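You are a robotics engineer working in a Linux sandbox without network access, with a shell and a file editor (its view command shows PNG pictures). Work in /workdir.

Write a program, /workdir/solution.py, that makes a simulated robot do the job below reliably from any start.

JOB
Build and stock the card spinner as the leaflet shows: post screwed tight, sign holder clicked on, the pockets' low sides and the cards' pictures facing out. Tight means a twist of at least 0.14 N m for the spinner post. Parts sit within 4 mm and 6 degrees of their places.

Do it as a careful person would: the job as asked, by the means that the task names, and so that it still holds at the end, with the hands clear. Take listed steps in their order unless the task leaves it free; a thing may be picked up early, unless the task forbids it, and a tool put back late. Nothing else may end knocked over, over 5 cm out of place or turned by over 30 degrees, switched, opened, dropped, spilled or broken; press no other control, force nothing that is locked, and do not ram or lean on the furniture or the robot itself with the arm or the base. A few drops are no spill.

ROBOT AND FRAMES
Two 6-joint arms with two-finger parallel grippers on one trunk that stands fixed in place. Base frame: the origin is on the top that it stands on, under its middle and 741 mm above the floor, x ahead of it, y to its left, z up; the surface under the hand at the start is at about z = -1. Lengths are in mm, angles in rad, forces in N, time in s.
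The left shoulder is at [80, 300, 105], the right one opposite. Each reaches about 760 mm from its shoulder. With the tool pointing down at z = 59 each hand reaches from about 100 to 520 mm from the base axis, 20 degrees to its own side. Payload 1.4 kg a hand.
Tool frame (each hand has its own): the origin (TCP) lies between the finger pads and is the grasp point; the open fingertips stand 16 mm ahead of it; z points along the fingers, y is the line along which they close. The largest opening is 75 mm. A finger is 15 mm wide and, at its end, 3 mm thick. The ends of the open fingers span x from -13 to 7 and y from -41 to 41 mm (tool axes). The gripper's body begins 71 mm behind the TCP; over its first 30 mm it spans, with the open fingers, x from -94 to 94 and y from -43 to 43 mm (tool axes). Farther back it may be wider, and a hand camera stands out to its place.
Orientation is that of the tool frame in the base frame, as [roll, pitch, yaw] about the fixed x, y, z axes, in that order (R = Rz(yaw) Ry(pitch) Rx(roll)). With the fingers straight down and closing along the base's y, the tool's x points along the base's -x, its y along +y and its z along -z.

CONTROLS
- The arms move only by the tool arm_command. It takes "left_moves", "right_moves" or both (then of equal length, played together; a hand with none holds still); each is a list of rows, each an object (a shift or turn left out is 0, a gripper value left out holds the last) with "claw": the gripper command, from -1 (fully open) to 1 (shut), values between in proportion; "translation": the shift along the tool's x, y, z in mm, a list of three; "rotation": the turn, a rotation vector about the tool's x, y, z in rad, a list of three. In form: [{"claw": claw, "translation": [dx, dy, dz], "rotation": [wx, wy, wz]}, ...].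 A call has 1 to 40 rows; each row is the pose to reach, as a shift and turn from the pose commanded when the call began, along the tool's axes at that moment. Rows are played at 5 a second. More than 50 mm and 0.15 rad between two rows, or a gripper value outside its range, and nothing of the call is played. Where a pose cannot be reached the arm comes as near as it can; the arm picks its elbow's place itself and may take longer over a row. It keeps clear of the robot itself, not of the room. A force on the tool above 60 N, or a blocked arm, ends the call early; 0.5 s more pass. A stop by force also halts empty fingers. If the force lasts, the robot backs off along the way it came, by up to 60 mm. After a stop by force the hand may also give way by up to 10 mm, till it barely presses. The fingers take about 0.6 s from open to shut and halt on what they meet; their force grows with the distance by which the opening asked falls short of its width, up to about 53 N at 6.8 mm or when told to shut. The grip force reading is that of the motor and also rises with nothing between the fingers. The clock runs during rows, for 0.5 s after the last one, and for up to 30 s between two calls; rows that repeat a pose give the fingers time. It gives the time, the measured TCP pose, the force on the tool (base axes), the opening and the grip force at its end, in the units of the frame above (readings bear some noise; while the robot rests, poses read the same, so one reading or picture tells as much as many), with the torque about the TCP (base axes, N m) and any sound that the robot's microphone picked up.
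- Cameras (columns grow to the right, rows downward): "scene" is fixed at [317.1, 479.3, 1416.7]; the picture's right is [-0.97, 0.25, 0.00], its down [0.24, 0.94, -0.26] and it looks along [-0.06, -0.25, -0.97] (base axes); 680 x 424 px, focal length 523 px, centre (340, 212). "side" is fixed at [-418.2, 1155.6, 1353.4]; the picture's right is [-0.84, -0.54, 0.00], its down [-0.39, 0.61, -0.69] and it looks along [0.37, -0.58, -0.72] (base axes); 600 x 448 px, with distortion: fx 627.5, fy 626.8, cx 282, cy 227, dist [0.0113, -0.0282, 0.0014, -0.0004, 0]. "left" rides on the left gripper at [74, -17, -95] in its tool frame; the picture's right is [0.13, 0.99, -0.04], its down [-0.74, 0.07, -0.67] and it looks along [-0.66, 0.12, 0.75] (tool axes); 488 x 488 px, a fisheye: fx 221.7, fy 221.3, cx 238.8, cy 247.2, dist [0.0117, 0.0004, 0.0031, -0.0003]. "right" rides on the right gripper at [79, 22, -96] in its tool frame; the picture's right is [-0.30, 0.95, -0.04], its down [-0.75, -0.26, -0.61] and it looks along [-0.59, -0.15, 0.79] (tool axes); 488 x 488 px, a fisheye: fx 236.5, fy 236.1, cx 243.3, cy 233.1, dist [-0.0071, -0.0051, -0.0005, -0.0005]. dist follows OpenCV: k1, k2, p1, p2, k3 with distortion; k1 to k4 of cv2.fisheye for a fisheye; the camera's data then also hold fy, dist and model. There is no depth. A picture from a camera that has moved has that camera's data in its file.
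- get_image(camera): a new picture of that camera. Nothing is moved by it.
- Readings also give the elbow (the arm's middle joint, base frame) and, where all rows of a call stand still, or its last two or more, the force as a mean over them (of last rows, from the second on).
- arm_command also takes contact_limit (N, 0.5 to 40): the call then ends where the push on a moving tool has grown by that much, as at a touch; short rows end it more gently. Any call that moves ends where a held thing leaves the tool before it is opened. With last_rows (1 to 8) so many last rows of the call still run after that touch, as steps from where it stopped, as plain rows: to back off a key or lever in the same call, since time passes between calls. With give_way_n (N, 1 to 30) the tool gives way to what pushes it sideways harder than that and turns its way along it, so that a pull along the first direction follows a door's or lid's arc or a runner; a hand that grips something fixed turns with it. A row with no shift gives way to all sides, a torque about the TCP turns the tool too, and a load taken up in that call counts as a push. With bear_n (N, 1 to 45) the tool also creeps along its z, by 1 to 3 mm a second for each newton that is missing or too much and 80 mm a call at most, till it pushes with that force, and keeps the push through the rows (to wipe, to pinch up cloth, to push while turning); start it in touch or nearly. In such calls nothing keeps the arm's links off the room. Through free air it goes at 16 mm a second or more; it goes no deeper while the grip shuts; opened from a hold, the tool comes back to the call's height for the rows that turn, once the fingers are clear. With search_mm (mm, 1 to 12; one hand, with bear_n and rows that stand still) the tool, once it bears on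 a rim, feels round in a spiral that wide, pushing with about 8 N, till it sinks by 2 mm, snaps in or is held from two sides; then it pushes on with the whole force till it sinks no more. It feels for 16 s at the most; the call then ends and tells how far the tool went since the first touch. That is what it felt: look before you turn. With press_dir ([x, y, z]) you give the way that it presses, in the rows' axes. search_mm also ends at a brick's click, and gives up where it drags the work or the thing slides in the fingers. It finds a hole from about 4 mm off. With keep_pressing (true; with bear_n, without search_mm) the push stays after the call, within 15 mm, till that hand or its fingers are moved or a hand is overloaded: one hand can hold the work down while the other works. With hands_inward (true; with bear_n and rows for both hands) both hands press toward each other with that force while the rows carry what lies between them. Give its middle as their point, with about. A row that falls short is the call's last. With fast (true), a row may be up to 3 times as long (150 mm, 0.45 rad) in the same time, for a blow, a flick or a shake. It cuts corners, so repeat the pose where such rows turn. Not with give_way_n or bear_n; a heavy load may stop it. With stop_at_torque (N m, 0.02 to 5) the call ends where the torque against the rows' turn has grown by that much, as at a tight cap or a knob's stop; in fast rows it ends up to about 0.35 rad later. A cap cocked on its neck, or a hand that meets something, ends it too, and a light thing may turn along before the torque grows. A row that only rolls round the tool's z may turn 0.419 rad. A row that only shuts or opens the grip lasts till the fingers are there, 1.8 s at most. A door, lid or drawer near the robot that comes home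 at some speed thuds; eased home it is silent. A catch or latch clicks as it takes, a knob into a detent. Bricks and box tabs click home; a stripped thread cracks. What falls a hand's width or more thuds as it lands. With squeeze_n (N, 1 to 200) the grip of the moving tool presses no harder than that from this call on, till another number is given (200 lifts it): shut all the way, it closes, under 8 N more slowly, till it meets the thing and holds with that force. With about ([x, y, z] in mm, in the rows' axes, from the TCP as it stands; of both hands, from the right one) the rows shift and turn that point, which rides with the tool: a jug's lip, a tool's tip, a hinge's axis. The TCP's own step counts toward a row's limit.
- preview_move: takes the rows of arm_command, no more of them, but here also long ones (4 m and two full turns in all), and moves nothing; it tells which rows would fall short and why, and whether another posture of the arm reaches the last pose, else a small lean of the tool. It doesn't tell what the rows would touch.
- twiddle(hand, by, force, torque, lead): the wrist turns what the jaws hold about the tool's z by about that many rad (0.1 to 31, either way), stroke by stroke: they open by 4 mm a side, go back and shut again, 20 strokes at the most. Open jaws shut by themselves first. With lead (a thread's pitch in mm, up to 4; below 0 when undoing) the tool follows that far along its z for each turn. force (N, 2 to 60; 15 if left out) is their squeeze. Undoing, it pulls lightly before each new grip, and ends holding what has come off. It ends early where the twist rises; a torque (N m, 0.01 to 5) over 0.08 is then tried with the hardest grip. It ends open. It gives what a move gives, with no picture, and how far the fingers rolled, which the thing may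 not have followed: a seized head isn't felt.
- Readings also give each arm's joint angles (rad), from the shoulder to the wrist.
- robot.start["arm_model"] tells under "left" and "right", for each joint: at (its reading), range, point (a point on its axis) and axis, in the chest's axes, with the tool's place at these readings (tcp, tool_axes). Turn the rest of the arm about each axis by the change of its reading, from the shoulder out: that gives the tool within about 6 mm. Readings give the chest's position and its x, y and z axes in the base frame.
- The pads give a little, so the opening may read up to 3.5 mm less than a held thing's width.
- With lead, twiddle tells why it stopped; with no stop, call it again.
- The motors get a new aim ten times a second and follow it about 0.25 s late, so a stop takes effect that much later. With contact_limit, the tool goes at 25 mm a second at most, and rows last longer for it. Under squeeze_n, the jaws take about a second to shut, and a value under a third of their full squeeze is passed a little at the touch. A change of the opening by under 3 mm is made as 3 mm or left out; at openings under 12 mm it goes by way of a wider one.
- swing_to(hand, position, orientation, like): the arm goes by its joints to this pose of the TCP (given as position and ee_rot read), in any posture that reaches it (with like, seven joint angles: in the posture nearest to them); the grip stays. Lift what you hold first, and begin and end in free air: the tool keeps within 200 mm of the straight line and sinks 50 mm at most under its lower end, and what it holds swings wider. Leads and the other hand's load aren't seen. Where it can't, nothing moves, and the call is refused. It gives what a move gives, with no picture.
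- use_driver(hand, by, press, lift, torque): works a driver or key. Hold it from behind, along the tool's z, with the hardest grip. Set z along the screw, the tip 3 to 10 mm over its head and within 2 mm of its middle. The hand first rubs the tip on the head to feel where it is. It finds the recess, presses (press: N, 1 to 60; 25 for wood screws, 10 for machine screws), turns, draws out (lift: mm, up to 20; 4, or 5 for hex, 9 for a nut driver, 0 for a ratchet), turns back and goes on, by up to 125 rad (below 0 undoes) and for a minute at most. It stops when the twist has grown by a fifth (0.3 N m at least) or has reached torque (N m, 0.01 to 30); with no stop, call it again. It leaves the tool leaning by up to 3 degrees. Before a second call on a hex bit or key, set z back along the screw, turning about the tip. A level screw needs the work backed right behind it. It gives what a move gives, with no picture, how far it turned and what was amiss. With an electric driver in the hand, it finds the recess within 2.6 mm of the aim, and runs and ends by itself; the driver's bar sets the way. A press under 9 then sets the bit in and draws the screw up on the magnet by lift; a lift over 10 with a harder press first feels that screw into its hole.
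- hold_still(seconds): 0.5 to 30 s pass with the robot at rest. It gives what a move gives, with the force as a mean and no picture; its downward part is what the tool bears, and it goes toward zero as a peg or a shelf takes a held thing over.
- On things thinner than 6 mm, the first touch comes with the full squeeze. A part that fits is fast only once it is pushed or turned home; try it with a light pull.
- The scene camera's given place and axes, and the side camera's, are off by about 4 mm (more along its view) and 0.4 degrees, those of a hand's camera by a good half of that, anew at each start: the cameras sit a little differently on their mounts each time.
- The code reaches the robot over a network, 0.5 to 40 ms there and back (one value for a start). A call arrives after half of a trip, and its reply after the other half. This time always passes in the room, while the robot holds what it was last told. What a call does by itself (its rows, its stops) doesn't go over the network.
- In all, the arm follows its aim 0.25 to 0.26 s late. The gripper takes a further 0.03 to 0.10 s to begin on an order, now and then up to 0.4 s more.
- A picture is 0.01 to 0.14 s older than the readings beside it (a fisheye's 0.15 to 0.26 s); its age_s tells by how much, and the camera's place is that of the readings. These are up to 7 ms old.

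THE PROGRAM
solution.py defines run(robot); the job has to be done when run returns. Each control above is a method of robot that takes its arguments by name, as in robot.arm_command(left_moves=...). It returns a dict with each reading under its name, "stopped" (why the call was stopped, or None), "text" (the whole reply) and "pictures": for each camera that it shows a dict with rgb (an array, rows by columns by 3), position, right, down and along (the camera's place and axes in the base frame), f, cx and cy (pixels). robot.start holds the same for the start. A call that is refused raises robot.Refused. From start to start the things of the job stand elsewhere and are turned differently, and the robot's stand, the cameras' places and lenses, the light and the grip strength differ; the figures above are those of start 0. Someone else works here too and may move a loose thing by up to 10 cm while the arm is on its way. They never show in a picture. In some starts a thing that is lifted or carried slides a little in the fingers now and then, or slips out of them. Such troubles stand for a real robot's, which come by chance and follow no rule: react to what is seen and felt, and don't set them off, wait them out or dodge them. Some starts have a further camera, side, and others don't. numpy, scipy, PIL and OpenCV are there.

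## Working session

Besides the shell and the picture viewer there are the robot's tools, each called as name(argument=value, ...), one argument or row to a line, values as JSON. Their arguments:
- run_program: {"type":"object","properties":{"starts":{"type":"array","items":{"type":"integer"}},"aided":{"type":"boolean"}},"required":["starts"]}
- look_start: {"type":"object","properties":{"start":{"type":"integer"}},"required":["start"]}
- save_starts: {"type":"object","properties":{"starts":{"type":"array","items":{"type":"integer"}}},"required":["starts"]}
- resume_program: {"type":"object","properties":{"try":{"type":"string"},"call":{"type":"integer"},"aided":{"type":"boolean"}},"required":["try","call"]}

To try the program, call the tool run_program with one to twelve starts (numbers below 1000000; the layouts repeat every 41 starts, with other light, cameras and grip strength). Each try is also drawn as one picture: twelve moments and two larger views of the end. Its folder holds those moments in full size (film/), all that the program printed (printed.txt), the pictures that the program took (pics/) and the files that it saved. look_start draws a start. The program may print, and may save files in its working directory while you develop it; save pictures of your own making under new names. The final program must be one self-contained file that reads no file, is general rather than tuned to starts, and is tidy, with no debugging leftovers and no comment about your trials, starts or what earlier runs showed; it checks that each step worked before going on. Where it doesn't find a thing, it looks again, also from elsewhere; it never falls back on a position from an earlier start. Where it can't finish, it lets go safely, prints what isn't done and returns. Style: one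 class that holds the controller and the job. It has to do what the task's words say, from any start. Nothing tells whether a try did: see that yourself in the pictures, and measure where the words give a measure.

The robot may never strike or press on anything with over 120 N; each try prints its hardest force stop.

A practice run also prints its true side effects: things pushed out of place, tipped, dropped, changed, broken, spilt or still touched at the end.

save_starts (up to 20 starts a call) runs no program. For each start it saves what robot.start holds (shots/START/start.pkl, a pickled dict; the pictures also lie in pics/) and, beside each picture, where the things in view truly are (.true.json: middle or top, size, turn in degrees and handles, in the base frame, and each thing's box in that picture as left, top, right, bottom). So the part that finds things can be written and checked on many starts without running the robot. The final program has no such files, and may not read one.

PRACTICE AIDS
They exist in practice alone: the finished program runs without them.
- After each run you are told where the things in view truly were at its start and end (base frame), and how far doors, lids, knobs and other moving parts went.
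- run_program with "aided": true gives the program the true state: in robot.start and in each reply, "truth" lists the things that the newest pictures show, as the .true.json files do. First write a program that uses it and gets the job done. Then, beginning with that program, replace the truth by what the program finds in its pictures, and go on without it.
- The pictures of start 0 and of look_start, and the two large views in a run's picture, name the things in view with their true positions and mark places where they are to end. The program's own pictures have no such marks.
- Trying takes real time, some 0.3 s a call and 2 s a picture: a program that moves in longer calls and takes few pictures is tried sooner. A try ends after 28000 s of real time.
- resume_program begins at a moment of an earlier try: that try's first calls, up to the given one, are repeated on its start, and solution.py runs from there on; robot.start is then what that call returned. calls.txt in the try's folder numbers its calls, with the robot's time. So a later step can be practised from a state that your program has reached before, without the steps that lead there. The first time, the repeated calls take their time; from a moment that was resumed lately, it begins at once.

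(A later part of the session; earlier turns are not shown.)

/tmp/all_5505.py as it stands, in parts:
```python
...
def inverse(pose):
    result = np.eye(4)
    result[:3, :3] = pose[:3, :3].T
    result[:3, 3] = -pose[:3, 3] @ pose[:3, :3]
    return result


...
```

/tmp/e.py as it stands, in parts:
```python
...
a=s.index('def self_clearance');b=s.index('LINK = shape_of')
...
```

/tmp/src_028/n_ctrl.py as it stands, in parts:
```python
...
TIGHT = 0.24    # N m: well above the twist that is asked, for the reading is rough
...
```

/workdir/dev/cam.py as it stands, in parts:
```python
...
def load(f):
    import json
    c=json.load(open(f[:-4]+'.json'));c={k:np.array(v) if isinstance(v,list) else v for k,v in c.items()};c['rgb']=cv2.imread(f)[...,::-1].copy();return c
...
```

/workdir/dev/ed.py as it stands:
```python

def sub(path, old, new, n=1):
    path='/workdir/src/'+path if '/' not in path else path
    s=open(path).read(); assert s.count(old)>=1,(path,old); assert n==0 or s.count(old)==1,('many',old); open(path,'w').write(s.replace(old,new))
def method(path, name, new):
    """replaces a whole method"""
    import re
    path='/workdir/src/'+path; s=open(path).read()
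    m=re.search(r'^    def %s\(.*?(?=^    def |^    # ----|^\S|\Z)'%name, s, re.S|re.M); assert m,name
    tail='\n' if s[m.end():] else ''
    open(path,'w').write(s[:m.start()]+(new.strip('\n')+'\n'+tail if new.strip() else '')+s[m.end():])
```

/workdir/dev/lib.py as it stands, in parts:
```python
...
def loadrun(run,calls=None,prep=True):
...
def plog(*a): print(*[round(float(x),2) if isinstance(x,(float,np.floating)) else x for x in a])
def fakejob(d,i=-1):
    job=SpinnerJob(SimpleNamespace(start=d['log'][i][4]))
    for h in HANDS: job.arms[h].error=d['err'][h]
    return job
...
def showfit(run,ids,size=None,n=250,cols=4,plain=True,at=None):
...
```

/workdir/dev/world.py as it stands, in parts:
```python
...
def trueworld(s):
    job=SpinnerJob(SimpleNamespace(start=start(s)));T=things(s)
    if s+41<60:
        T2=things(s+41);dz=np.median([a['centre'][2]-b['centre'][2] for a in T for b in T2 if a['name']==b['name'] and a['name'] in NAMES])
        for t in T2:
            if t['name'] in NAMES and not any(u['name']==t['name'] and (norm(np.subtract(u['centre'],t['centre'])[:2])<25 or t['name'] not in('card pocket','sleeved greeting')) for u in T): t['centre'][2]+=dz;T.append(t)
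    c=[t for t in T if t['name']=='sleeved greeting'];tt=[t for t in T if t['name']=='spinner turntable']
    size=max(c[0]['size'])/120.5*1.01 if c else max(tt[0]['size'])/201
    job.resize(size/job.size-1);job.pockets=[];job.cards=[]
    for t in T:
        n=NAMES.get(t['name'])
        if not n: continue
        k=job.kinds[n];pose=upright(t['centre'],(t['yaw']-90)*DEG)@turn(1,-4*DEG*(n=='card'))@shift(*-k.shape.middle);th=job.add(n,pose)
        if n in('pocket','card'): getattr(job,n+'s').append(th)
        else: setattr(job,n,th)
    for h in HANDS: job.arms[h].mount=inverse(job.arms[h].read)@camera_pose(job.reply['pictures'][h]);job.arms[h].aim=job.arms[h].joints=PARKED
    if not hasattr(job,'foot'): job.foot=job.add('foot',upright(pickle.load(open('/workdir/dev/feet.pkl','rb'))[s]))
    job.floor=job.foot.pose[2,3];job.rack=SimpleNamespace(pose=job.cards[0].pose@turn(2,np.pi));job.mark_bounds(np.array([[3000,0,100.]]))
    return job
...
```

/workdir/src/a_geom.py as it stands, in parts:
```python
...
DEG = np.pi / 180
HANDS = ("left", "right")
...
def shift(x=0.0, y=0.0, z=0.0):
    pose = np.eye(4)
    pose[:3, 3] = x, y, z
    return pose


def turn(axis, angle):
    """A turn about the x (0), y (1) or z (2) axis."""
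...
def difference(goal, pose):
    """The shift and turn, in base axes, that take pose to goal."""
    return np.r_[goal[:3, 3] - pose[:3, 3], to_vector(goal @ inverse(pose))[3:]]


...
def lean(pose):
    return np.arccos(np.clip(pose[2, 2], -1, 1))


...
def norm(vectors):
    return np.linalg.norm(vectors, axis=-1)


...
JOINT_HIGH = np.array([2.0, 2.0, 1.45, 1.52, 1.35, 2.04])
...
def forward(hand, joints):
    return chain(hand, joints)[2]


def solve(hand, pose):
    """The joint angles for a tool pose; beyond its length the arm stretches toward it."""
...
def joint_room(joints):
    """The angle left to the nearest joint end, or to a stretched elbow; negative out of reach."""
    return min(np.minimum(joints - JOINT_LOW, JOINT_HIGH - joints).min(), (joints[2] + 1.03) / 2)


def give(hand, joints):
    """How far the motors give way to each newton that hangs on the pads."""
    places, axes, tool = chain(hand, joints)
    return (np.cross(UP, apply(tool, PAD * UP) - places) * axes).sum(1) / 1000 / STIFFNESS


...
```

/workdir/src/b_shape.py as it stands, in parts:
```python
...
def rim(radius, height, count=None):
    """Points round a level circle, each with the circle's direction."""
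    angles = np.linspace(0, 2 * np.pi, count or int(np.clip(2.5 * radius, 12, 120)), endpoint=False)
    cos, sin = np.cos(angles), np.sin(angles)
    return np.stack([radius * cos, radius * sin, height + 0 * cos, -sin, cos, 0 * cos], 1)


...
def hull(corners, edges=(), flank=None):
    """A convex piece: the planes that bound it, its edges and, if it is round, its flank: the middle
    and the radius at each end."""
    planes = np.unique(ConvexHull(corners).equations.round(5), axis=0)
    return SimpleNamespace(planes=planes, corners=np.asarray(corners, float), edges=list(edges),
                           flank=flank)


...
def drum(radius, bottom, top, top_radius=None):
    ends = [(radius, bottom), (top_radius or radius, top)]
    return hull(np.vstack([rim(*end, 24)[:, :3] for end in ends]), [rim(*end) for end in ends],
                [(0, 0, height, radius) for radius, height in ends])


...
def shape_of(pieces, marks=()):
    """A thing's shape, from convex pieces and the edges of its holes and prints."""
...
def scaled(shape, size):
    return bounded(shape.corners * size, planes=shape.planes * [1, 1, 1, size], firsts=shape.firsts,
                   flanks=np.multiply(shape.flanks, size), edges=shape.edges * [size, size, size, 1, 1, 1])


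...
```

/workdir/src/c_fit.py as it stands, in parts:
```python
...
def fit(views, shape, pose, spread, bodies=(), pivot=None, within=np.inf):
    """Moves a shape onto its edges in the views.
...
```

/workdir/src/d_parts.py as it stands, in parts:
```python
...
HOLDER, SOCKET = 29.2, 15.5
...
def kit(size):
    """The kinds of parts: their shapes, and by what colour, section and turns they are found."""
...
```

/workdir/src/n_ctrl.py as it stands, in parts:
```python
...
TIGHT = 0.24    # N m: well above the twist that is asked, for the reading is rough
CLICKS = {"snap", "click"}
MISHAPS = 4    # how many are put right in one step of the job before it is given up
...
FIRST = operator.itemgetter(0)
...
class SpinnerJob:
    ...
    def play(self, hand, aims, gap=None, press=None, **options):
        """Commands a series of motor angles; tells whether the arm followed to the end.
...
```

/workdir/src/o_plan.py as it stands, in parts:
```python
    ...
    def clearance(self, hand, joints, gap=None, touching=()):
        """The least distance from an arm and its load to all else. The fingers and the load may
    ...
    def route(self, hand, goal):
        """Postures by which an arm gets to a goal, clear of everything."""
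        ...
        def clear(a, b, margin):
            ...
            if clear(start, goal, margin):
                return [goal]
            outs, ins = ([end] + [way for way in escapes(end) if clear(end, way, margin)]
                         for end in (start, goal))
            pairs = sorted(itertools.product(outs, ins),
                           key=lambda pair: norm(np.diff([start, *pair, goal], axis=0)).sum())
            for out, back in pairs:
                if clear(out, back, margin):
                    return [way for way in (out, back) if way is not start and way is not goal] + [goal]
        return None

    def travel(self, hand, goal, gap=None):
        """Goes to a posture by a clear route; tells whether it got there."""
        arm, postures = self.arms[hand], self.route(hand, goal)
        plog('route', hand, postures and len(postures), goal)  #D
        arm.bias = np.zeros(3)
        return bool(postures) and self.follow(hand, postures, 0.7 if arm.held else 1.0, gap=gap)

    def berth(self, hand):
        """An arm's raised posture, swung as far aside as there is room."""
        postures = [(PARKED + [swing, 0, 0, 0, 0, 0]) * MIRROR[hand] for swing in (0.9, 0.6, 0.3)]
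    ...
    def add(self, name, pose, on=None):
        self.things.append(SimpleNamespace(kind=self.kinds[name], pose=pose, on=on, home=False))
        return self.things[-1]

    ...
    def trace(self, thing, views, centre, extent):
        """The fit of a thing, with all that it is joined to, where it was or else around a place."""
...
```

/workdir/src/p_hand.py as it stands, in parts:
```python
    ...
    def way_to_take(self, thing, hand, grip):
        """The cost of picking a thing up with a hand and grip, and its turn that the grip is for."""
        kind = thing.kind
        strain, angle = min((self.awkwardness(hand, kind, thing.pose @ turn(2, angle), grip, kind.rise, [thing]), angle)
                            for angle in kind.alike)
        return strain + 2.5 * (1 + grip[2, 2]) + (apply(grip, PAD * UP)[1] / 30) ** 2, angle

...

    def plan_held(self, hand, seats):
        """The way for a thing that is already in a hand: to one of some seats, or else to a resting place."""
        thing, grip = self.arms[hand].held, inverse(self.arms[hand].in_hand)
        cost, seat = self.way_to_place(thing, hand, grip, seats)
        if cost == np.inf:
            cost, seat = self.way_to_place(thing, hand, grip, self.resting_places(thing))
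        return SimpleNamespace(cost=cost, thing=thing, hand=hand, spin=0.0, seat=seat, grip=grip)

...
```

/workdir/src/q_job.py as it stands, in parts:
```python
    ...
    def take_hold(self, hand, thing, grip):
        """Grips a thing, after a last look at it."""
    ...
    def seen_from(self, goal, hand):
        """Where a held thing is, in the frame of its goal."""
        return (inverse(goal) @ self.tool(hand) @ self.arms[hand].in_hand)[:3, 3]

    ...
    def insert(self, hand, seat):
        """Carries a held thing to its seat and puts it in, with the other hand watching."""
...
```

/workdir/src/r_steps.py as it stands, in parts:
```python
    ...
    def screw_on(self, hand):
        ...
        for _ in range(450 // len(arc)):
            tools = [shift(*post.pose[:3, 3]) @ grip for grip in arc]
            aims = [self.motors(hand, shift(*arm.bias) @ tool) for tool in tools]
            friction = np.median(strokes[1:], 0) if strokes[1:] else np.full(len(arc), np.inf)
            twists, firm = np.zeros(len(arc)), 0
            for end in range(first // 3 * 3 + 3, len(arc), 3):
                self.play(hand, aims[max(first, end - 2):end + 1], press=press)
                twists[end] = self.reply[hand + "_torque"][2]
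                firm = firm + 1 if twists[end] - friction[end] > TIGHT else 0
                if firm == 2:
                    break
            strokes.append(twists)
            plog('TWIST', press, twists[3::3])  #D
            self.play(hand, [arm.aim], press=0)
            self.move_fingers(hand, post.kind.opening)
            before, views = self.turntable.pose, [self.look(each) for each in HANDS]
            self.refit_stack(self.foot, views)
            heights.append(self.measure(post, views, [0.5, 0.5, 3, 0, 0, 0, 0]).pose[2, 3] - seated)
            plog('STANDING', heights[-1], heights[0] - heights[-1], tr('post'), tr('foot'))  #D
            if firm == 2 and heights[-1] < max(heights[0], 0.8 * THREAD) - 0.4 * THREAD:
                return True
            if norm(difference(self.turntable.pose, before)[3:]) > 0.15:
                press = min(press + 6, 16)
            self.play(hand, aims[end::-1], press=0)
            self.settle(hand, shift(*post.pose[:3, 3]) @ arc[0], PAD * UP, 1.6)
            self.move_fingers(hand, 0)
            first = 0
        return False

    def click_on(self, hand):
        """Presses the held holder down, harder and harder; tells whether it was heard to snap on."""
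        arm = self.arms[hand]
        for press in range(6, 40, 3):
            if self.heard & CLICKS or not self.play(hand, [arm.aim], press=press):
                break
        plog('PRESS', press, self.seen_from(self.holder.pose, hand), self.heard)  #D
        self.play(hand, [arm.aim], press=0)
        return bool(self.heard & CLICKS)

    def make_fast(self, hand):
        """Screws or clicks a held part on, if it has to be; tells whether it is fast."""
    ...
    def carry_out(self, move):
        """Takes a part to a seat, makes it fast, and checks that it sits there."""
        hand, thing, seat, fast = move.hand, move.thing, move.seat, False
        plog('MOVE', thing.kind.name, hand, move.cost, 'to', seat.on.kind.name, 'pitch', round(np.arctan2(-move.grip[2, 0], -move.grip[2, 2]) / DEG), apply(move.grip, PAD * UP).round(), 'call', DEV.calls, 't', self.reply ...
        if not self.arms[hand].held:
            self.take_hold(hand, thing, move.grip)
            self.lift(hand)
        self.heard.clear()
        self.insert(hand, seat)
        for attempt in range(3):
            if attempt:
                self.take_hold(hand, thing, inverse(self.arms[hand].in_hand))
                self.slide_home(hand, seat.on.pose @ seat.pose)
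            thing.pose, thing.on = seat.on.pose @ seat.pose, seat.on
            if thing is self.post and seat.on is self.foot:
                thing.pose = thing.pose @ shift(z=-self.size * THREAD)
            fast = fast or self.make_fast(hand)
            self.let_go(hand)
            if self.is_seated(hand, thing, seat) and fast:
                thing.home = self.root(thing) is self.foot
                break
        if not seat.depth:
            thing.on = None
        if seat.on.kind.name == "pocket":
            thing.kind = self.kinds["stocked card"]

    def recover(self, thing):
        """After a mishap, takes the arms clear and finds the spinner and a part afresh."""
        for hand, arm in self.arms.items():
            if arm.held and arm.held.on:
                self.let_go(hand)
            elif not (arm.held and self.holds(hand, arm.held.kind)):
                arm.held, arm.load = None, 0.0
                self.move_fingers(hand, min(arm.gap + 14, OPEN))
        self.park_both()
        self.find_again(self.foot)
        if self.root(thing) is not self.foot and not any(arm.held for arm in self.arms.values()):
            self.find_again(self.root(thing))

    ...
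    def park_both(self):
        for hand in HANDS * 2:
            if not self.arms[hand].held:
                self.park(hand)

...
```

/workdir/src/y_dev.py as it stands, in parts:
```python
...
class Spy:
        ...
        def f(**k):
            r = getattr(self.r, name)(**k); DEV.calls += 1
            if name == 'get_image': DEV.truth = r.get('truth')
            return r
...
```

```bash
cd /workdir && cat >> dev/lib.py <<'E'
def statejob(run,tag):
    d=pickle.load(open(f'/workdir/runs/{run}/log.pkl','rb'));job=fakejob(d);st=pickle.load(open(f'/workdir/runs/{run}/state_{tag}.pkl','rb'))
    vars(job).update(st);job.kinds=kit(job.size)
    for t in job.things: t.kind=job.kinds[t.kind.name]
    return job
E
cat > dev/t28.py <<'E'
from lib import *
job=statejob('031_start200','mishap675');h='left';arm=job.arms[h]
L=[l for l in open('/workdir/runs/031_start200/trace.txt') if l.startswith('route left None')][0];print(L)
goal=np.array(L.split('[')[1].strip(' ]\n').split(),float);print(arm.aim)
for j in np.linspace(arm.aim,goal,12):
    c=job.clearance(h,j);print(forward(h,j)[:3,3].round(),round(c,1),job.why)
t=time.time();print(job.route(h,goal),time.time()-t)
for up in (0,10,20,40,80,120):
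    for j0 in (arm.aim,goal):
        j=solve(h,shift(z=up)@forward(h,j0));print(up,j,round(joint_room(j),2),round(job.clearance(h,np.minimum(j,JOINT_HIGH)),1),job.why,end=' | ')
    print()
E
cd dev; python3 t28.py
```

```text
route left None [ 0.37 -0.62  0.72  1.27  0.18 -0.62]

[-0.6  -0.25  0.61  1.01 -0.19  0.72]
[241. 173.  85.] 2.9 5
[243. 196.  88.] -0.7 5
[242. 218.  92.] -7.3 5
[239. 239.  95.] -5.6 5
[234. 257.  98.] -2.7 5
[228. 275. 101.] -5.3 8
[222. 290. 103.] -16.4 8
[214. 305. 105.] -12.6 7
[206. 318. 107.] -18.8 7
[197. 330. 108.] -8.8 7
[189. 341. 110.] 5.5 7
[179. 351. 111.] 6.6 8
[array([-0.6 , -0.55, -0.05,  1.4 ,  0.  ,  0.  ]), array([ 0.28, -0.98,  0.61,  1.41,  0.26, -0.85]), array([ 0.37, -0.62,  0.72,  1.27,  0.18, -0.62])] 3.642498254776001
0 [-0.6  -0.25  0.61  1.01 -0.19  0.72] 0.51 2.9 5 | 0 [ 0.37 -0.62  0.72  1.27  0.18 -0.62] 0.25 6.6 8 | 
10 [-0.6  -0.25  0.58  1.05 -0.19  0.72] 0.47 4.9 5 | 10 [ 0.37 -0.61  0.68  1.31  0.18 -0.62] 0.21 6.8 8 | 
20 [-0.6  -0.25  0.54  1.09 -0.19  0.72] 0.43 14.8 5 | 20 [ 0.37 -0.61  0.63  1.34  0.18 -0.62] 0.18 7.0 8 | 
40 [-0.6  -0.25  0.46  1.17 -0.19  0.72] 0.35 21.0 11 | 40 [ 0.37 -0.59  0.54  1.41  0.18 -0.62] 0.11 7.4 8 | 
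80 [-0.6  -0.24  0.29  1.32 -0.19  0.72] 0.2 20.7 9 | 80 [ 0.37 -0.53  0.35  1.55  0.18 -0.62] -0.03 31.1 4 | 
120 [-0.6  -0.2   0.09  1.48 -0.19  0.72] 0.04 82.8 4 | 120 [ 0.37 -0.46  0.14  1.69  0.18 -0.62] -0.17 34.6 5 | 
```

```bash
cd /workdir && python3 - <<'E'
import sys,re; sys.path.insert(0,'/workdir/dev')
from ed import *
sub('o_plan.py','''                    return [way for way in (out, back) if way is not start and way is not goal] + [goal]
        return None
''','''                    return [way for way in (out, back) if way is not start and way is not goal] + [goal]
        trees = [[start]], [[goal]]    # failing that, ways that branch out at random from both ends
        for side in [0, 1] * 250:
            path = trees[side][self.rng.integers(len(trees[side]))]
            way = path[-1] + self.rng.normal(size=6) * self.rng.choice([0.04, 0.15]) - [0, 0.05, 0, 0, 0, 0]
            if joint_room(way) >= 0 and clear(path[-1], way, 7):
                trees[side].append(path + [way])
                other = min(trees[1 - side], key=lambda each: norm(each[-1] - way))
                if clear(way, other[-1], 7):
                    return (path + [way] + other[::-1])[::1 - 2 * side][1:]
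        return None
''')
sub('o_plan.py','''        trees = [[start]], [[goal]]    # failing that, ways that branch out at random from both ends
''','''        # Failing that, these ways branch out at random till two of them meet.
        trees = [[ways[:1]] + [[ways[0], way] for way in ways[1:]] for ways in (outs, ins)]
''')
E
cat > dev/t28.py <<'E'
from lib import *
job=statejob('031_start200','mishap675');h='left';arm=job.arms[h]
L=[l for l in open('/workdir/runs/031_start200/trace.txt') if l.startswith('route left None')][0]
goal=np.array(L.split('[')[1].strip(' ]\n').split(),float)
for s in range(6):
    job.rng=np.random.default_rng(s);t=time.time();r=job.route(h,goal);print(r and len(r),time.time()-t, r and norm(r[-1]-goal))
E
cd dev; python3 t28.py; grep -E "^stack [0-9\[]|^MOVE|^STANDING" ../runs/031_start200/trace.txt | sed 's/np.float64//g; s/[][(),]//g; s/  */ /g' | grep -E "MOVE|STANDING" | cut -c1-110 | head -24
```

```text
3 3.4499011039733887 0.0
3 1.33121919631958 0.0
4 4.726066589355469 0.0
3 2.2471182346343994 0.0
4 3.882516860961914 0.0
5 3.955610513687134 0.0
MOVE bearing left 0.36 to foot pitch -8 0. 0. 11. call 107 t 190.7
MOVE bearing left 0.43 to foot pitch -8 0. 0. 11. call 156 t 304.5
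MOVE turntable left 0.0 to foot pitch 0 0. 0. 26. call 206 t 375.4
MOVE post left 0.27 to foot pitch 24 0. 0. 83. call 263 t 470.7
STANDING 5.15 0.0 235.0 326.0 121.0 -53.0 0 235.0 326.0 32.0 -44.0 0
STANDING 4.83 0.32 235.0 326.0 121.0 162.0 0 235.0 326.0 32.0 -44.0 0
STANDING 4.38 0.77 235.0 326.0 120.0 17.0 0 235.0 326.0 32.0 -44.0 0
STANDING 3.95 1.2 235.0 326.0 120.0 -126.0 0 235.0 326.0 32.0 -44.0 0
STANDING 3.59 1.56 236.0 326.0 119.0 93.0 0 236.0 326.0 32.0 -44.0 0
STANDING 3.2 1.94 236.0 326.0 119.0 -51.0 0 236.0 326.0 32.0 -44.0 0
STANDING 2.75 2.4 236.0 326.0 119.0 164.0 0 236.0 326.0 32.0 -44.0 0
STANDING 2.53 2.62 236.0 326.0 118.0 20.0 0 236.0 326.0 32.0 -44.0 0
STANDING 2.19 2.96 236.0 326.0 118.0 -122.0 0 236.0 326.0 32.0 -44.0 0
STANDING 1.55 3.59 236.0 326.0 117.0 96.0 0 236.0 326.0 32.0 -44.0 0
STANDING 1.24 3.9 236.0 326.0 117.0 -48.0 0 236.0 326.0 32.0 -44.0 0
STANDING 0.94 4.21 237.0 326.0 117.0 167.0 0 237.0 326.0 32.0 -44.0 0
STANDING 0.55 4.6 237.0 321.0 116.0 38.0 0 237.0 321.0 32.0 -90.0 0
STANDING 0.64 4.5 239.0 317.0 116.0 -104.0 0 239.0 317.0 32.0 128.0 0
STANDING 0.69 4.46 240.0 313.0 116.0 167.0 0 240.0 313.0 32.0 39.0 0
MOVE pocket left 0.18 to turntable pitch 16 -4. 0. 46. call 557 t 1057.3
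MOVE pocket left 0.2 to turntable pitch 16 -4. 0. 46. call 602 t 1172.5
MOVE pocket left 0.18 to turntable pitch 16 -4. 0. 46. call 666 t 1324.6
MOVE pocket left 1.48 to turntable pitch 16 -4. 0. 45. call 684 t 1374.0
MOVE pocket left 1.48 to turntable pitch 16 -4. 0. 45. call 693 t 1405.3
```

```bash
cd /workdir && for r in runs/031*; do grep -E "^TWIST|^STANDING" $r/trace.txt | tail -6 | sed 's/np.float64//g; s/[][(),]//g; s/  */ /g' | awk -v r=${r##*start} '/^TWIST/{t=$0} /^STANDING/{print r, t, "| h", $2, "foot", $9, $10, $12}' | sed 's/TWIST//; s/ 0\./ ./g'; done
```

```text
131  4.0 .06 .02 .07 .11 .09 .04 .1 .07 .08 | h 1.19 foot 319.0 216.0 -50.0
131  4.0 .02 .06 .01 .05 .01 .1 .08 .03 .  | h .83 foot 319.0 216.0 -51.0
131  4.0 .05 .04 .19 .47 .45 . . . .  | h .44 foot 320.0 215.0 -71.0
165  4.0 .1 .03 .07 .11 .02 .09 .08 .05 | h .88 foot 420.0 136.0 -88.0
165  4.0 .06 .09 .09 .09 .08 .11 .22 .55 | h .5 foot 421.0 135.0 -89.0
165  4.0 .65 .56 . . . . . .  | h .2 foot 420.0 135.0 -90.0
168  4.0 .05 .18 .24 .19 .23 .14 | h .28 foot 394.0 -9.0 161.0
168  10.0 .25 .25 .31 .26 .18 .29 | h .09 foot 392.0 -19.0 58.0
168  16.0 .25 .41 .32 . . .  | h .39 foot 396.0 -22.0 8.0
175  4.0 .05 .08 .06 .05 .04 .06 .03 .02 .05 | h 1.04 foot 387.0 181.0 -52.0
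175  4.0 .08 .01 .05 .09 .06 .06 .07 .05 .07 | h .41 foot 387.0 181.0 -52.0
175  4.0 .05 .07 .1 .24 .41 .48 . . .  | h .44 foot 388.0 177.0 -74.0
180  4.0 .05 .06 .07 .13 .06 .06 .1 .07 | h 1.28 foot 429.0 273.0 -121.0
180  4.0 .07 .05 .06 .01 .01 .02 .09 .02 | h 1.12 foot 429.0 273.0 -121.0
180  4.0 .03 .02 .12 .17 .54 .34 . .  | h .69 foot 429.0 273.0 -121.0
186  4.0 .03 .02 .04 .06 .08 .06 .09 .03 | h 1.24 foot 372.0 -62.0 -152.0
186  4.0 .04 .04 .06 .06 .06 .08 .15 .47 | h .99 foot 373.0 -62.0 -156.0
186  4.0 .55 .47 . . . . . .  | h .5 foot 373.0 -67.0 -179.0
192  4.0 .04 .03 .05 .06 .1 . .06 | h 1.44 foot 380.0 -39.0 -76.0
192  4.0 .02 .05 .05 .09 .08 .02 .01 | h 2.25 foot 380.0 -39.0 -76.0
192  4.0 .01 .1 .06 .14 .19 .45 .49 | h .44 foot 380.0 -38.0 -82.0
200  4.0 .05 .07 .05 .14 .07 .3 .29 .18 | h .55 foot 237.0 321.0 -90.0
200  10.0 .21 .24 .26 .2 .25 .28 .27 .3  | h .64 foot 239.0 317.0 128.0
200  10.0 .09 .31 .34 .2 .32 .3 . .  | h .69 foot 240.0 313.0 39.0
```

```bash
cd /workdir && python3 - <<'E'
import sys,re; sys.path.insert(0,'/workdir/dev')
from ed import *
sub('r_steps.py','''                firm = firm + 1 if twists[end] - friction[end] > TIGHT else 0
                if firm == 2:''','''                firm = firm + (twists[end] - friction[end]) // TIGHT if twists[end] - friction[end] > TIGHT else 0
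                if firm >= 2:''')
sub('r_steps.py','if firm == 2 and heights','if firm >= 2 and heights')
E
grep -h "STATE card1 \|MOVE holder" runs/031_start{168,186,192}/trace.txt; dev/cl 031_start186 125 | awk '/^MOVE holder/{p=1} /^MOVE sign/{p=0} p' | grep -v " enter \|settle\|let_go\|follow" | sed -E 's/share ([0-9.]+ ){10,}/share.. /; s/Tz [-0-9.]+ //' | head -60
```

```text
STATE card1 1151
MOVE holder left 1.34 to post pitch 32 [ 0.  0. 17.] call 1151 t 2624.0
STATE card1 962
STATE card1 1027
MOVE holder right 1.01 to post pitch 40 [ 0.  0. 18.] call 1027 t 2387.7
STATE card1 1053
MOVE holder right 0.98 to post pitch 32 [ 0.  0. 18.] call 1053 t 2430.8
MOVE holder right 1.01 to post pitch 40 0 0 18 call 1027
fit 151 holder 1030 share 0.39 68 d 1.5 0.4 0.1 -0 0 0 err -0.3 -2.4 -1.9 tilt 0.0/0
 1033 r take_hold 6 302.5 125.2 31.7 lag -2.2 -1.7 2.2 F -1 -3 0 gap 41.9 0
 1035 r move_fingers<take_hold 4 303.6 128.1 31 lag -0 0.6 5.6 F 0 -1 2 gap 24.2 58.6
 1036 r lift 7 303 127.1 47.8 lag -1.4 -1.2 -4.3 F 0 -1 -1 gap 24.2 58.5
fit 152 holder 1040 1042 share 0.4 105 d -0.7 -0.1 0.6 -0 1.4 0 err -0.4 -2.9 -1.8 tilt 1.5/0
fit 153 holder 1040 1042 share.. 
fit 154 holder 1049 1051 share 0.44 108 d -0.9 -1.1 0.7 -0 -0.3 0 err -3.4 -3.4 -1 tilt 0.4/8
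fit 155 holder 1049 1051 share.. 
 1058 r enter<insert 1 366 -72.8 198.8 lag -0.9 -1.1 6.6 F -1 -1 5 gap 24.2 58.4
PECK holder 0.1 0.6 0.1 -0.5 7.1 aim 1.48 mouth 7.48
 1065 r enter<insert 1 367.9 -71.1 199.6 lag 0.5 -1.5 7.4 F 0 0 4 gap 24.2 58.2
PECK holder 0.5 -0.1 1 0.4 7.9 aim 1.48 mouth 7.48
 1072 r enter<insert 1 365.1 -73 193.2 lag -0.9 -0.9 1 F -1 -1 2 gap 24.2 58.3
PECK holder -0.4 -0.1 -0.9 0.1 1.5 aim 1.48 mouth 7.48
 1073 r slide_home 2 365.6 -72.9 193.7 lag -0.5 -0.6 5 F -1 0 1 gap 24.2 58
 1074 r slide_home 2 365.5 -73.5 192.7 lag -1.1 -0.5 4 F 0 0 6 gap 24.2 58
HOME -0.1 -0.1 1 2.42
 1075 r click_on<make_fast 2 364.5 -73.6 191.1 lag -1.5 -1.4 2.4 F 1 0 8 gap 24.2 57.3
 1076 r click_on<make_fast 2 364.6 -74.6 190 lag -2.2 -1.3 1.3 F -2 -1 8 gap 24.2 57.9
 1077 r click_on<make_fast 2 363.9 -75.4 188.7 lag -3 -2.1 -0.1 F -1 -2 12 gap 24.2 58
 1078 r click_on<make_fast 2 363.6 -75.9 188.1 lag -3.3 -2.6 -0.7 F 0 1 15 gap 24.2 58.2
 1079 r click_on<make_fast 2 362.9 -76.2 184.1 lag -3.7 -3.3 -4.7 F 1 2 16 gap 24.2 57.8
 1080 r click_on<make_fast 2 362.5 -76.5 180.8 lag -4 -3.7 -8 F 1 2 19 gap 24.2 58.3
 1081 r click_on<make_fast 2 362.1 -76.6 180.3 lag -4.4 -3.8 -8.5 F 0 1 22 gap 24.2 57.2
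 1082 r click_on<make_fast 2 362.1 -77.2 179.6 lag -4.6 -4.2 -9.3 F 0 1 23 gap 24.2 57.7
 1083 r click_on<make_fast 2 366.8 -73.3 193.7 lag 0.1 -0.1 5 F -4 -2 6 gap 24.2 58 stops so far: 1 stopped in row 2
 1084 r aim_afresh<click_on 0 365.5 -73.4 193.9 lag -1.2 -0.4 0.2 F -2 -1 2 gap 24.2 57.7 stops so far: 1
PRESS 30 -0.09 -1.22 2.25 set
 1085 r click_on<make_fast 1 365.3 -73.4 193.8 lag -1.2 -0.5 0.1 F -2 -1 2 gap 24.2 58.5 stops so far: 1
fit 156 holder 1091 1093 share 0.45 134 d -0.1 -0 -0 -0.3 0.7 -0 err -2.9 -2.6 -2.3 tilt 0.8/0
fit 157 holder 1091 1093 share 0.44 0.27 134 d -0.2 0.1 -4.9 -0.2 0.6 -0 err -3 -2.5 -2.1 tilt 0.6/0
DONE holder 0.45 134 0.44 -0.1 -0 -0 -0.3 0.7 -0 err -3 -2.6 -2.2 tilt 0.0/0 set
 1098 r take_hold 5 367.4 -72.5 195.6 lag 0.8 0.2 -0.7 F 2 2 2 gap 42.1 0 stops so far: 1
 1101 r move_fingers<take_hold 4 366 -72.4 192.1 lag 0.7 -0.3 -0.3 F 0 -1 1 gap 24.4 58 stops so far: 1
 1102 r slide_home 2 365.9 -72.1 192.1 lag 1 -0.1 1.9 F 1 -1 2 gap 24.4 58 stops so far: 1
 1103 r slide_home 2 365.3 -73.4 191.7 lag 0.3 -1.2 1.4 F 2 1 5 gap 24.4 58.4 stops so far: 1
HOME 0.4 -1.4 -0.5 2.5
 1104 r click_on<make_fast 2 365.1 -73.3 190.7 lag 0 -1 0.4 F 1 1 7 gap 24.4 58.2 stops so far: 1
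 1105 r click_on<make_fast 2 364.4 -73.4 189.8 lag -0.4 -1.5 -0.5 F 0 0 9 gap 24.4 58.3 stops so far: 1
 1106 r click_on<make_fast 2 363.7 -74.3 188.4 lag -1.3 -2.2 -1.9 F 0 0 11 gap 24.4 57.8 stops so far: 1
 1107 r click_on<make_fast 2 363.6 -74.7 186.6 lag -1.4 -2.6 -3.7 F 0 1 13 gap 24.4 58.2 heard: snap stops so far: 1
PRESS 18 -0.57 -3.89 -5.57 {snap}
 1108 r click_on<make_fast 6 365.6 -72.2 190.8 lag 0.8 -0.3 0.6 F 0 -1 0 gap 24.4 57.9 stops so far: 1
fit 158 holder 1114 1116 share 0.42 134 d -0.3 0 -0.1 0.1 0.3 -0 err -5.3 -3.4 -1.4 tilt 0.4/0
fit 159 holder 1114 1116 share 0.41 0.31 133 d -0.2 0 -4.8 0.3 0.2 -0 err -5.3 -3.4 -1.2 tilt 0.4/0
DONE holder 0.42 134 0.41 -0.3 0 -0.1 0.1 0.3 -0 err -5.1 -3.5 -1.3 tilt 0.0/0 {snap}
STATE holder1 1118
```

```bash
cd /workdir && for r in runs/0*; do [ -f $r/trace.txt ] && grep -q "^PRESS" $r/trace.txt && { echo -n "${r##*/}: "; dev/cl ${r##*/} 400 | awk '/^MOVE holder/{printf "pitch %s ", $8} /^fit [0-9]+ holder [0-9]+ [0-9]+ /{t=$NF} /^PECK holder/{n++} /click_on/{for(i=1;i<NF;i++) if($i=="F") f=$(i+3)} /^PRESS/{printf "| tilt %s pecks %d press %s F %s %s ", t, n, $2, f, $NF; n=0} END{print ""}'; }; done; dev/cl 031_start192 125 | awk '/^MOVE holder/{p=1} /^MOVE sign/{p=0} p' | grep  "PECK\|^fit\|HOME" | sed -E 's/share ([0-9.]+ ){10,}/share.. /; s/Tz [-0-9.]+ //' | head -30
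```

```text
026_start0: pitch 40 | tilt 1.1/1 pecks 2 press 3 F 4 None | tilt 1.1/1 pecks 0 press 6 F 6 None | tilt 1.1/1 pecks 0 press 9 F 9 None | tilt 1.1/1 pecks 0 press 12 F 10 None | tilt 1.1/1 pecks 0 press 15 F 14 None | tilt 1.1/1 pecks 0 press 18 F 17 None | tilt 1.1/1 pecks 0 press 21 F 19 None | tilt 1.1/1 pecks 0 press 24 F 21 None | tilt 1.1/1 pecks 0 press 27 F 24 None | tilt 1.1/1 pecks 0 press 30 F 25 None | tilt 1.1/1 pecks 0 press 33 F 32 None | tilt 1.1/1 pecks 0 press 36 F 32 None | tilt 1.1/1 pecks 0 press 39 F 2 None | tilt 1.1/1 pecks 0 press 42 F 1 None | tilt 1.1/1 pecks 0 press 45 F 0 None | tilt 1.1/1 pecks 0 press 48 F 3 None 
028_start169: pitch 40 | tilt 0.4/1 pecks 1 press 33 F 27 snap 
031_start168: pitch 32 | tilt 8.2/6 pecks 1 press 12 F 8 {snap} 
031_start186: pitch 40 | tilt 0.5/8 pecks 3 press 30 F 2 set | tilt 0.6/0 pecks 0 press 18 F 13 {snap} 
031_start192: pitch 32 | tilt 1.2/4 pecks 7 press 39 F 28 {snap} 
fit 140 holder 1056 share 0.45 69 d 1.7 -0.6 0.1 0 0 0 err -1.7 -5.2 -2 tilt 0.0/0
fit 141 holder 1070 1072 share 0.42 102 d 0.5 -0 -0.4 -0 -0.7 0 err -4.3 -4.6 -0.8 tilt 1.0/0
fit 142 holder 1070 1072 share.. 0
fit 143 holder 1081 1083 share 0.4 96 d 0.3 0.2 -0.5 -0 1.6 0 err -4.2 -4.9 1.2 tilt 2.2/7
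fit 144 holder 1081 1083 share.. 0.
fit 145 holder 1087 1089 share 0.39 103 d -1.1 -0.1 1.4 -0 0.2 0 err -3 -4.7 -2.3 tilt 0.7/2
fit 146 holder 1087 1089 share.. 
PECK holder 0.0 0.7 -0.3 0.7 9.6 aim 4.7 mouth 7.7
PECK holder 0.8 0.7 1.1 0.9 3 aim -1.3 mouth 7.7
PECK holder -0.6 0.5 -0.6 0.6 10.1 aim 4.7 mouth 7.7
fit 147 holder 1115 1117 share 0.43 90 d 0.7 0.9 -0.8 -0 0.3 0 err -4.2 -3.5 0.3 tilt 0.2/12
fit 148 holder 1115 1117 share.. 0
fit 149 holder 1122 1124 share 0.39 92 d 0.1 -0.3 0.1 0 0.4 -0 err -4 -4.5 0.2 tilt 0.9/13
fit 150 holder 1122 1124 share.. 0.26
fit 151 holder 1129 1131 share 0.42 103 d -0.5 -0.1 0.5 -0 -0.3 0 err -4.2 -4.6 -2.6 tilt 0.3/3
fit 152 holder 1129 1131 share.. 
PECK holder -0.3 -0.4 -0.1 1 2.9 aim -1.3 mouth 7.7
PECK holder -1.5 0.6 -0.6 0.2 3.3 aim -1.3 mouth 7.7
PECK holder 1.0 -1.4 1.5 0.9 3.3 aim -1.3 mouth 7.7
fit 153 holder 1161 1163 share 0.48 98 d 0.3 0.2 -0.5 0 0.1 -0 err -5.1 -4.4 0.1 tilt 0.2/4
fit 154 holder 1161 1163 share.. 0.
fit 155 holder 1168 1170 share 0.46 98 d 0.1 -0 0.1 0 0.8 -0 err -4.8 -4.2 -0.6 tilt 1.2/4
fit 156 holder 1168 1170 share.. 
PECK holder -0.1 0.5 -0.2 0.2 2.5 aim -1.3 mouth 7.7
HOME -0.8 0.1 1.9 2.41
fit 157 holder 1197 1199 share 0.44 137 d -0.4 -0 0 0 0.7 0 err -3.9 -3.6 -1.4 tilt 0.7/0
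fit 158 holder 1197 1199 share 0.47 0.27 137 d -0.5 -0.1 -4.7 0.1 0.5 0 err -4.1 -3.7 -1.1 tilt 0.5/0
```

```bash
cd /workdir/dev && rm -f v.png; grep -h "^  1083 " ../runs/031_start186/trace.txt | cut -c100-400; grep -h "stopped" ../runs/026_start0/trace.txt | cut -c1-400 | tail -2; python3 - <<'E'
from lib import *
showfit('031_start192',[141,157],size=60,n=220,cols=4)
E
```

```text
.2 58.0 t 2513.2 stops so far: 1 stopped in row 2 (right hand): the arm was blocked; the commanded pose is now the measured one
  1176 l click_on<carry_out 16 [377.1 169.9 199.2] lag [ 2.5 -1.1 -0.3] F [ 1 -1  3] Tz -0.03 gap 26.0 53.4 t 1733.9 stops so far: 3 stopped in row 16 (left hand): the arm was blocked; the commanded pose is now the measured one
  1179 l click_on<carry_out 17 [381.3 169.6 197.9] lag [ 4.1 -0.3 -1.3] F [ 1 -2  4] Tz -0.06 gap 26.0 53.2 t 1738.5 stops so far: 4 stopped in row 17 (left hand): the arm was blocked; the commanded pose is now the measured one
```

View /workdir/dev/v.png

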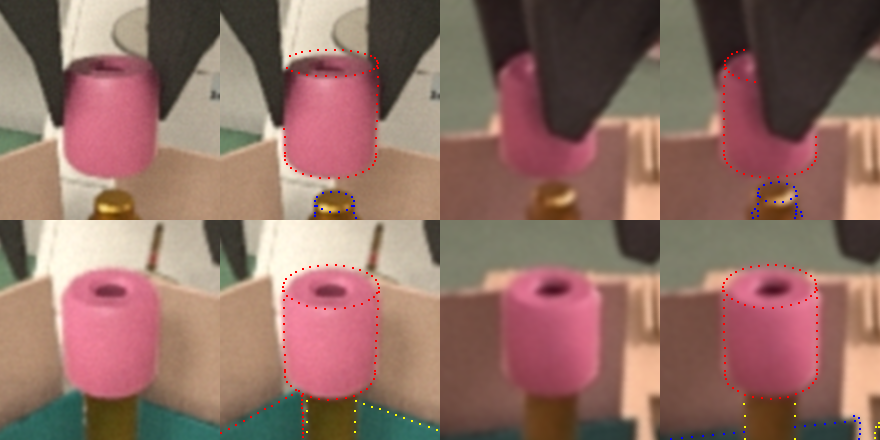

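```bash
cd /workdir/dev && sed -n '/^def give/,/^$/p;/^def sag/,/^$/p;/^def drum/,/^$/p;/^def hull/,/^$/p;/^def outline/,/^$/p' ../src/a_geom.py ../src/b_shape.py; grep -n "STIFF\|FLEX\|SOFT" ../src/a_geom.py | head -4; python3 - <<'E'
from lib import *
for run in('031_start186','031_start192','028_start169','031_start168'):
    d=pickle.load(open(f'/workdir/runs/{run}/log.pkl','rb'))
    L=[l for l in d['log'] if l[0].startswith('click_on')]
    k=max(range(len(L)),key=lambda i:L[i][4][L[i][1]+'_force'][2]);l=L[k];h=l[1];p=6+3*k
    b=l[2]+p*give(h,l[2]);print(run,p,l[4][h+'_force'],'aim',l[2],'jerr',b-l[3],'tcp',difference(forward(h,b),forward(h,l[3])))
E
```

```text
def give(hand, joints):
    """How far the motors give way to each newton that hangs on the pads."""
    places, axes, tool = chain(hand, joints)
    return (np.cross(UP, apply(tool, PAD * UP) - places) * axes).sum(1) / 1000 / STIFFNESS

def sag(hand, joints, load=0.0):
    """How far the joints bend, beyond the motors, under the arm's weight and a load (N) in the hand."""
    places, axes, tool = chain(hand, joints)
    middles = np.vstack([(places[:-1] + places[1:]) / 2, places[5] + 80 * tool[:3, 2], tool[:3, 3]])
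    masses = np.r_[LINK_MASS, load / 9.81]
    moment = np.cumsum((middles * masses[:, None])[::-1], 0)[:0:-1]
    lever = moment - np.cumsum(masses[::-1])[:0:-1, None] * places
    return JOINT_SAG * 9.81e-3 * (lever[:, 0] * axes[:, 1] - lever[:, 1] * axes[:, 0])

def hull(corners, edges=(), flank=None):
    """A convex piece: the planes that bound it, its edges and, if it is round, its flank: the middle
    and the radius at each end."""
    planes = np.unique(ConvexHull(corners).equations.round(5), axis=0)
    return SimpleNamespace(planes=planes, corners=np.asarray(corners, float), edges=list(edges),
                           flank=flank)

def drum(radius, bottom, top, top_radius=None):
    ends = [(radius, bottom), (top_radius or radius, top)]
    return hull(np.vstack([rim(*end, 24)[:, :3] for end in ends]), [rim(*end) for end in ends],
                [(0, 0, height, radius) for radius, height in ends])

def outline(shape, eye):
    """A shape's edges and the silhouettes of its round pieces, for an eye in its frame."""
    edges = [shape.edges]
    for flank in shape.flanks:
        (low, high), radii = flank[:, :3], flank[:, 3]
        part = (eye - low) @ (high - low) / norm(high - low) ** 2
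        out = eye - low - part * (high - low)
        cosine = (radii[0] + part * (radii[1] - radii[0])) / (norm(out) + 1e-9)
        for side in (-1, 1) if abs(cosine) < 1 else ():
            way = cosine * unit(out) + side * np.sqrt(1 - cosine ** 2) * unit(np.cross(high - low, out))
            edges.append(stroke(low + radii[0] * way, high + radii[1] * way))
    return np.vstack(edges)

119:STIFFNESS = np.array([80.0, 80.0, 80.0, 10.0, 10.0, 10.0])    # N m per rad
163:    return (np.cross(UP, apply(tool, PAD * UP) - places) * axes).sum(1) / 1000 / STIFFNESS
031_start186 27 [0.2, 0.6, 23.4] aim [ 0.66 -0.14  0.31  0.56 -0.08  0.16] jerr [ 0.    0.12  0.13  0.4   0.01 -0.  ] tcp [ -97.13  -71.72 -106.72   -0.39    0.52    0.01]
031_start192 33 [0.5, 1.5, 29.7] aim [ 0.68  0.22 -0.24  1.03  0.09 -0.09] jerr [-0.    0.15  0.13  0.3  -0.04  0.  ] tcp [-70.16 -64.18 -89.14  -0.39   0.43  -0.01]
028_start169 30 [1.7, 2.6, 27.0] aim [ 0.61 -0.11  0.15  0.75 -0.04  0.06] jerr [-0.    0.13  0.12  0.42  0.   -0.  ] tcp [-97.71 -67.73 -98.48  -0.38   0.55   0.  ]
031_start168 9 [-3.2, 2.7, 8.0] aim [-0.76  0.47 -0.49  1.09 -0.02  0.01] jerr [-0.    0.05  0.05  0.07 -0.   -0.  ] tcp [-16.34  13.67 -41.25   0.11   0.12   0.  ]
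```

```bash
cd /workdir && python3 - <<'E'
import sys,re; sys.path.insert(0,'/workdir/dev')
from ed import *
method('r_steps.py','click_on','''    def click_on(self, hand):
        """Presses the held holder down, harder and harder, as far as the wrist can in this posture.
        Tells whether it was heard to snap on."""
        arm = self.arms[hand]
        for press in np.arange(6, min(52, MOST_GIVE / abs(give(hand, arm.aim)).max()), 3):
            if self.heard & CLICKS or not self.play(hand, [arm.aim], press=press):
                break
        plog('PRESS', press, self.seen_from(self.holder.pose, hand), self.heard)  #D
        self.play(hand, [arm.aim], press=0)
        return bool(self.heard & CLICKS)
''')
sub('n_ctrl.py','CLICKS = ','MOST_GIVE = 0.4    # rad: how far a motor may lag behind its aim\nCLICKS = ')
sub('r_steps.py','''                self.take_hold(hand, thing, inverse(self.arms[hand].in_hand))
''','''                self.park_both()
                hand, grip = self.plan_regrip(thing, hand)
                self.take_hold(hand, thing, grip)
''')
sub('p_hand.py','''    def plan_held(''','''    def plan_regrip(self, thing, last):
        """The hand and the grip, as upright as may be, for pushing a thing farther into its seat;
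        failing others, those that held it last."""
        ways = [(99.0, last, inverse(self.arms[last].in_hand))]
        for hand, grip in itertools.product(HANDS, thing.kind.grips):
            cost, angle = self.way_to_take(thing, hand, grip)
            ways.append((cost + 6 * norm(grip[:2, 2]), hand, turn(2, angle) @ grip))
        return min(ways, key=FIRST)[1:]

    def plan_held(''')
E
cat > dev/t29.py <<'E'
from lib import *
C=[]
for run in('031_start186','031_start192','031_start168'):
    X=pickle.load(open(f'/workdir/runs/{run}/log.pkl','rb'))['extra'];seen=set()
    for x in X:
        if x['name']=='holder' and len(x['calls'])<3 and tuple(x['calls']) not in seen:
            seen.add(tuple(x['calls']));d=loadrun(run,calls=(min(x['calls']),max(x['calls'])));K=kit(x['size'])
            tt=[t['tilt'] for c in x['calls'] for t in d['by'][c].truth or [] if t['name']=='sign holder']
            if tt and tt[0]<2: C+=[(d['by'][c],x,[(K[k].shape,p) for k,p in x['others'] if norm(p[:3,3]-x['pose'][:3,3])<200]) for c in x['calls']]
print(len(C))
def ev(tag,s):
    F=[fit([v],scaled(s,x['size']),x['pose'],[1.5,1.5,1.5,.1,.1,0,0],B) for v,x,B in C]
    print(tag,np.mean([f.share for f in F]).round(3),np.mean([f.count for f in F]).round(),np.array([lean(f.pose)/DEG for f in F]).round(),flush=True)
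H=HOLDER
ev('old',shape_of([drum(13.3,.3,H-.3,12.9)],[rim(4.5,H-1.5)]))
def rounded(r,rt,c,rr,hr,hole=True,b=.3):
    d=drum(r,b,H-c,rt);d.edges=[rim(r,b),rim(rr,hr)]
    top=hull(drum(rt,H-c,H-.3,rt-2).corners)
    return shape_of([d,top],[rim(4.5,H-1)]*hole)
for a in[(13.3,13,2.5,11.8,H-.7),(13.3,13,2.5,11.3,H-.3),(13.3,13,2.5,12.2,H-1.3),(13.1,12.7,2.5,11.8,H-1),(13.1,13.1,2.5,11.8,H-1),(12.9,12.9,2.5,11.8,H-1),(13.3,13.3,2.5,11.8,H-1)]: ev(a,rounded(*a))
E
cd dev; python3 t29.py
```

```text
19
old 0.529 58.0 [2. 4. 2. 5. 2. 6. 3. 2. 3. 1. 3. 1. 9. 5. 2. 5. 3. 4. 3.]
(13.3, 13, 2.5, 11.8, 28.5) 0.585 52.0 [0. 5. 1. 2. 1. 3. 2. 1. 1. 2. 1. 2. 0. 1. 1. 2. 2. 2. 2.]
(13.3, 13, 2.5, 11.3, 28.9) 0.588 55.0 [4. 3. 1. 3. 0. 4. 2. 7. 1. 2. 1. 3. 6. 3. 2. 2. 4. 0. 2.]
(13.3, 13, 2.5, 12.2, 27.9) 0.561 48.0 [1. 5. 1. 4. 1. 3. 2. 1. 1. 1. 3. 2. 1. 1. 2. 1. 2. 3. 1.]
(13.1, 12.7, 2.5, 11.8, 28.2) 0.557 50.0 [1. 3. 1. 2. 2. 2. 2. 1. 1. 2. 2. 2. 0. 0. 2. 2. 2. 2. 1.]
(13.1, 13.1, 2.5, 11.8, 28.2) 0.616 37.0 [1. 1. 1. 2. 1. 3. 2. 1. 2. 3. 1. 2. 1. 2. 2. 2. 2. 1. 1.]
(12.9, 12.9, 2.5, 11.8, 28.2) 0.57 47.0 [1. 3. 1. 2. 2. 2. 2. 0. 1. 3. 2. 2. 0. 0. 2. 2. 2. 2. 1.]
(13.3, 13.3, 2.5, 11.8, 28.2) 0.691 33.0 [1. 0. 1. 4. 1. 5. 3. 1. 3. 2. 1. 2. 1. 3. 2. 3. 2. 1. 1.]
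```

```bash
cd /workdir && python3 - <<'E'
import sys,re; sys.path.insert(0,'/workdir/dev')
from ed import *
sub('b_shape.py','''def drum(radius, bottom, top, top_radius=None):
    ends = [(radius, bottom), (top_radius or radius, top)]
    return hull(np.vstack([rim(*end, 24)[:, :3] for end in ends]), [rim(*end) for end in ends],
                [(0, 0, height, radius) for radius, height in ends])
''','''def drum(radius, bottom, top, top_radius=None, bevel=0.0):
    low, high, lid = (radius, bottom), (top_radius or radius, top - bevel), ((top_radius or radius) - bevel, top)
    return hull(np.vstack([rim(*end, 24)[:, :3] for end in sorted({low, high, lid})]), [rim(*low), rim(*lid)],
                [(0, 0, height, radius) for radius, height in (low, high)])
''')
s=open('dev/t29.py').read();s=s[:s.index('def rounded')]+'''for a in[(13.3,.3,H-.3,13,1.5),(13.3,.3,H-.8,13,1.2),(13.3,.3,H-.8,13.3,1.5),(13.3,.3,H-.8,13.3,2),(13.1,.3,H-.8,13.1,1.5),(13.3,.6,H-1.2,13.3,1.5),(13.5,.3,H-.8,13.5,1.5)]: ev(a,shape_of([drum(*a)],[rim(4.5,a[2])]))
''';open('dev/t29.py','w').write(s)
E
cd dev; python3 t29.py
```

```text
19
old 0.529 58.0 [2. 4. 2. 5. 2. 6. 3. 2. 3. 1. 3. 1. 9. 5. 2. 5. 3. 4. 3.]
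(13.3, 0.3, 28.9, 13, 1.5) 0.562 63.0 [1. 3. 1. 3. 0. 5. 2. 7. 5. 2. 1. 2. 7. 1. 2. 2. 3. 1. 2.]
(13.3, 0.3, 28.4, 13, 1.2) 0.578 64.0 [0. 2. 1. 1. 1. 5. 1. 8. 1. 1. 1. 2. 1. 1. 1. 3. 3. 1. 1.]
(13.3, 0.3, 28.4, 13.3, 1.5) 0.6 63.0 [0. 2. 1. 1. 1. 5. 1. 8. 1. 1. 1. 2. 1. 1. 1. 3. 3. 1. 1.]
(13.3, 0.3, 28.4, 13.3, 2) 0.603 63.0 [1. 2. 1. 0. 1. 4. 1. 7. 0. 2. 1. 2. 3. 1. 1. 2. 3. 1. 1.]
(13.1, 0.3, 28.4, 13.1, 1.5) 0.591 63.0 [0. 2. 1. 1. 1. 5. 1. 7. 0. 2. 1. 2. 2. 0. 1. 3. 3. 1. 1.]
(13.3, 0.6, 28.0, 13.3, 1.5) 0.614 63.0 [1. 1. 0. 2. 1. 2. 1. 0. 1. 1. 2. 1. 1. 1. 1. 3. 2. 1. 2.]
(13.5, 0.3, 28.4, 13.5, 1.5) 0.592 63.0 [1. 2. 1. 2. 1. 5. 1. 8. 1. 1. 2. 1. 1. 1. 1. 3. 3. 2. 1.]
```

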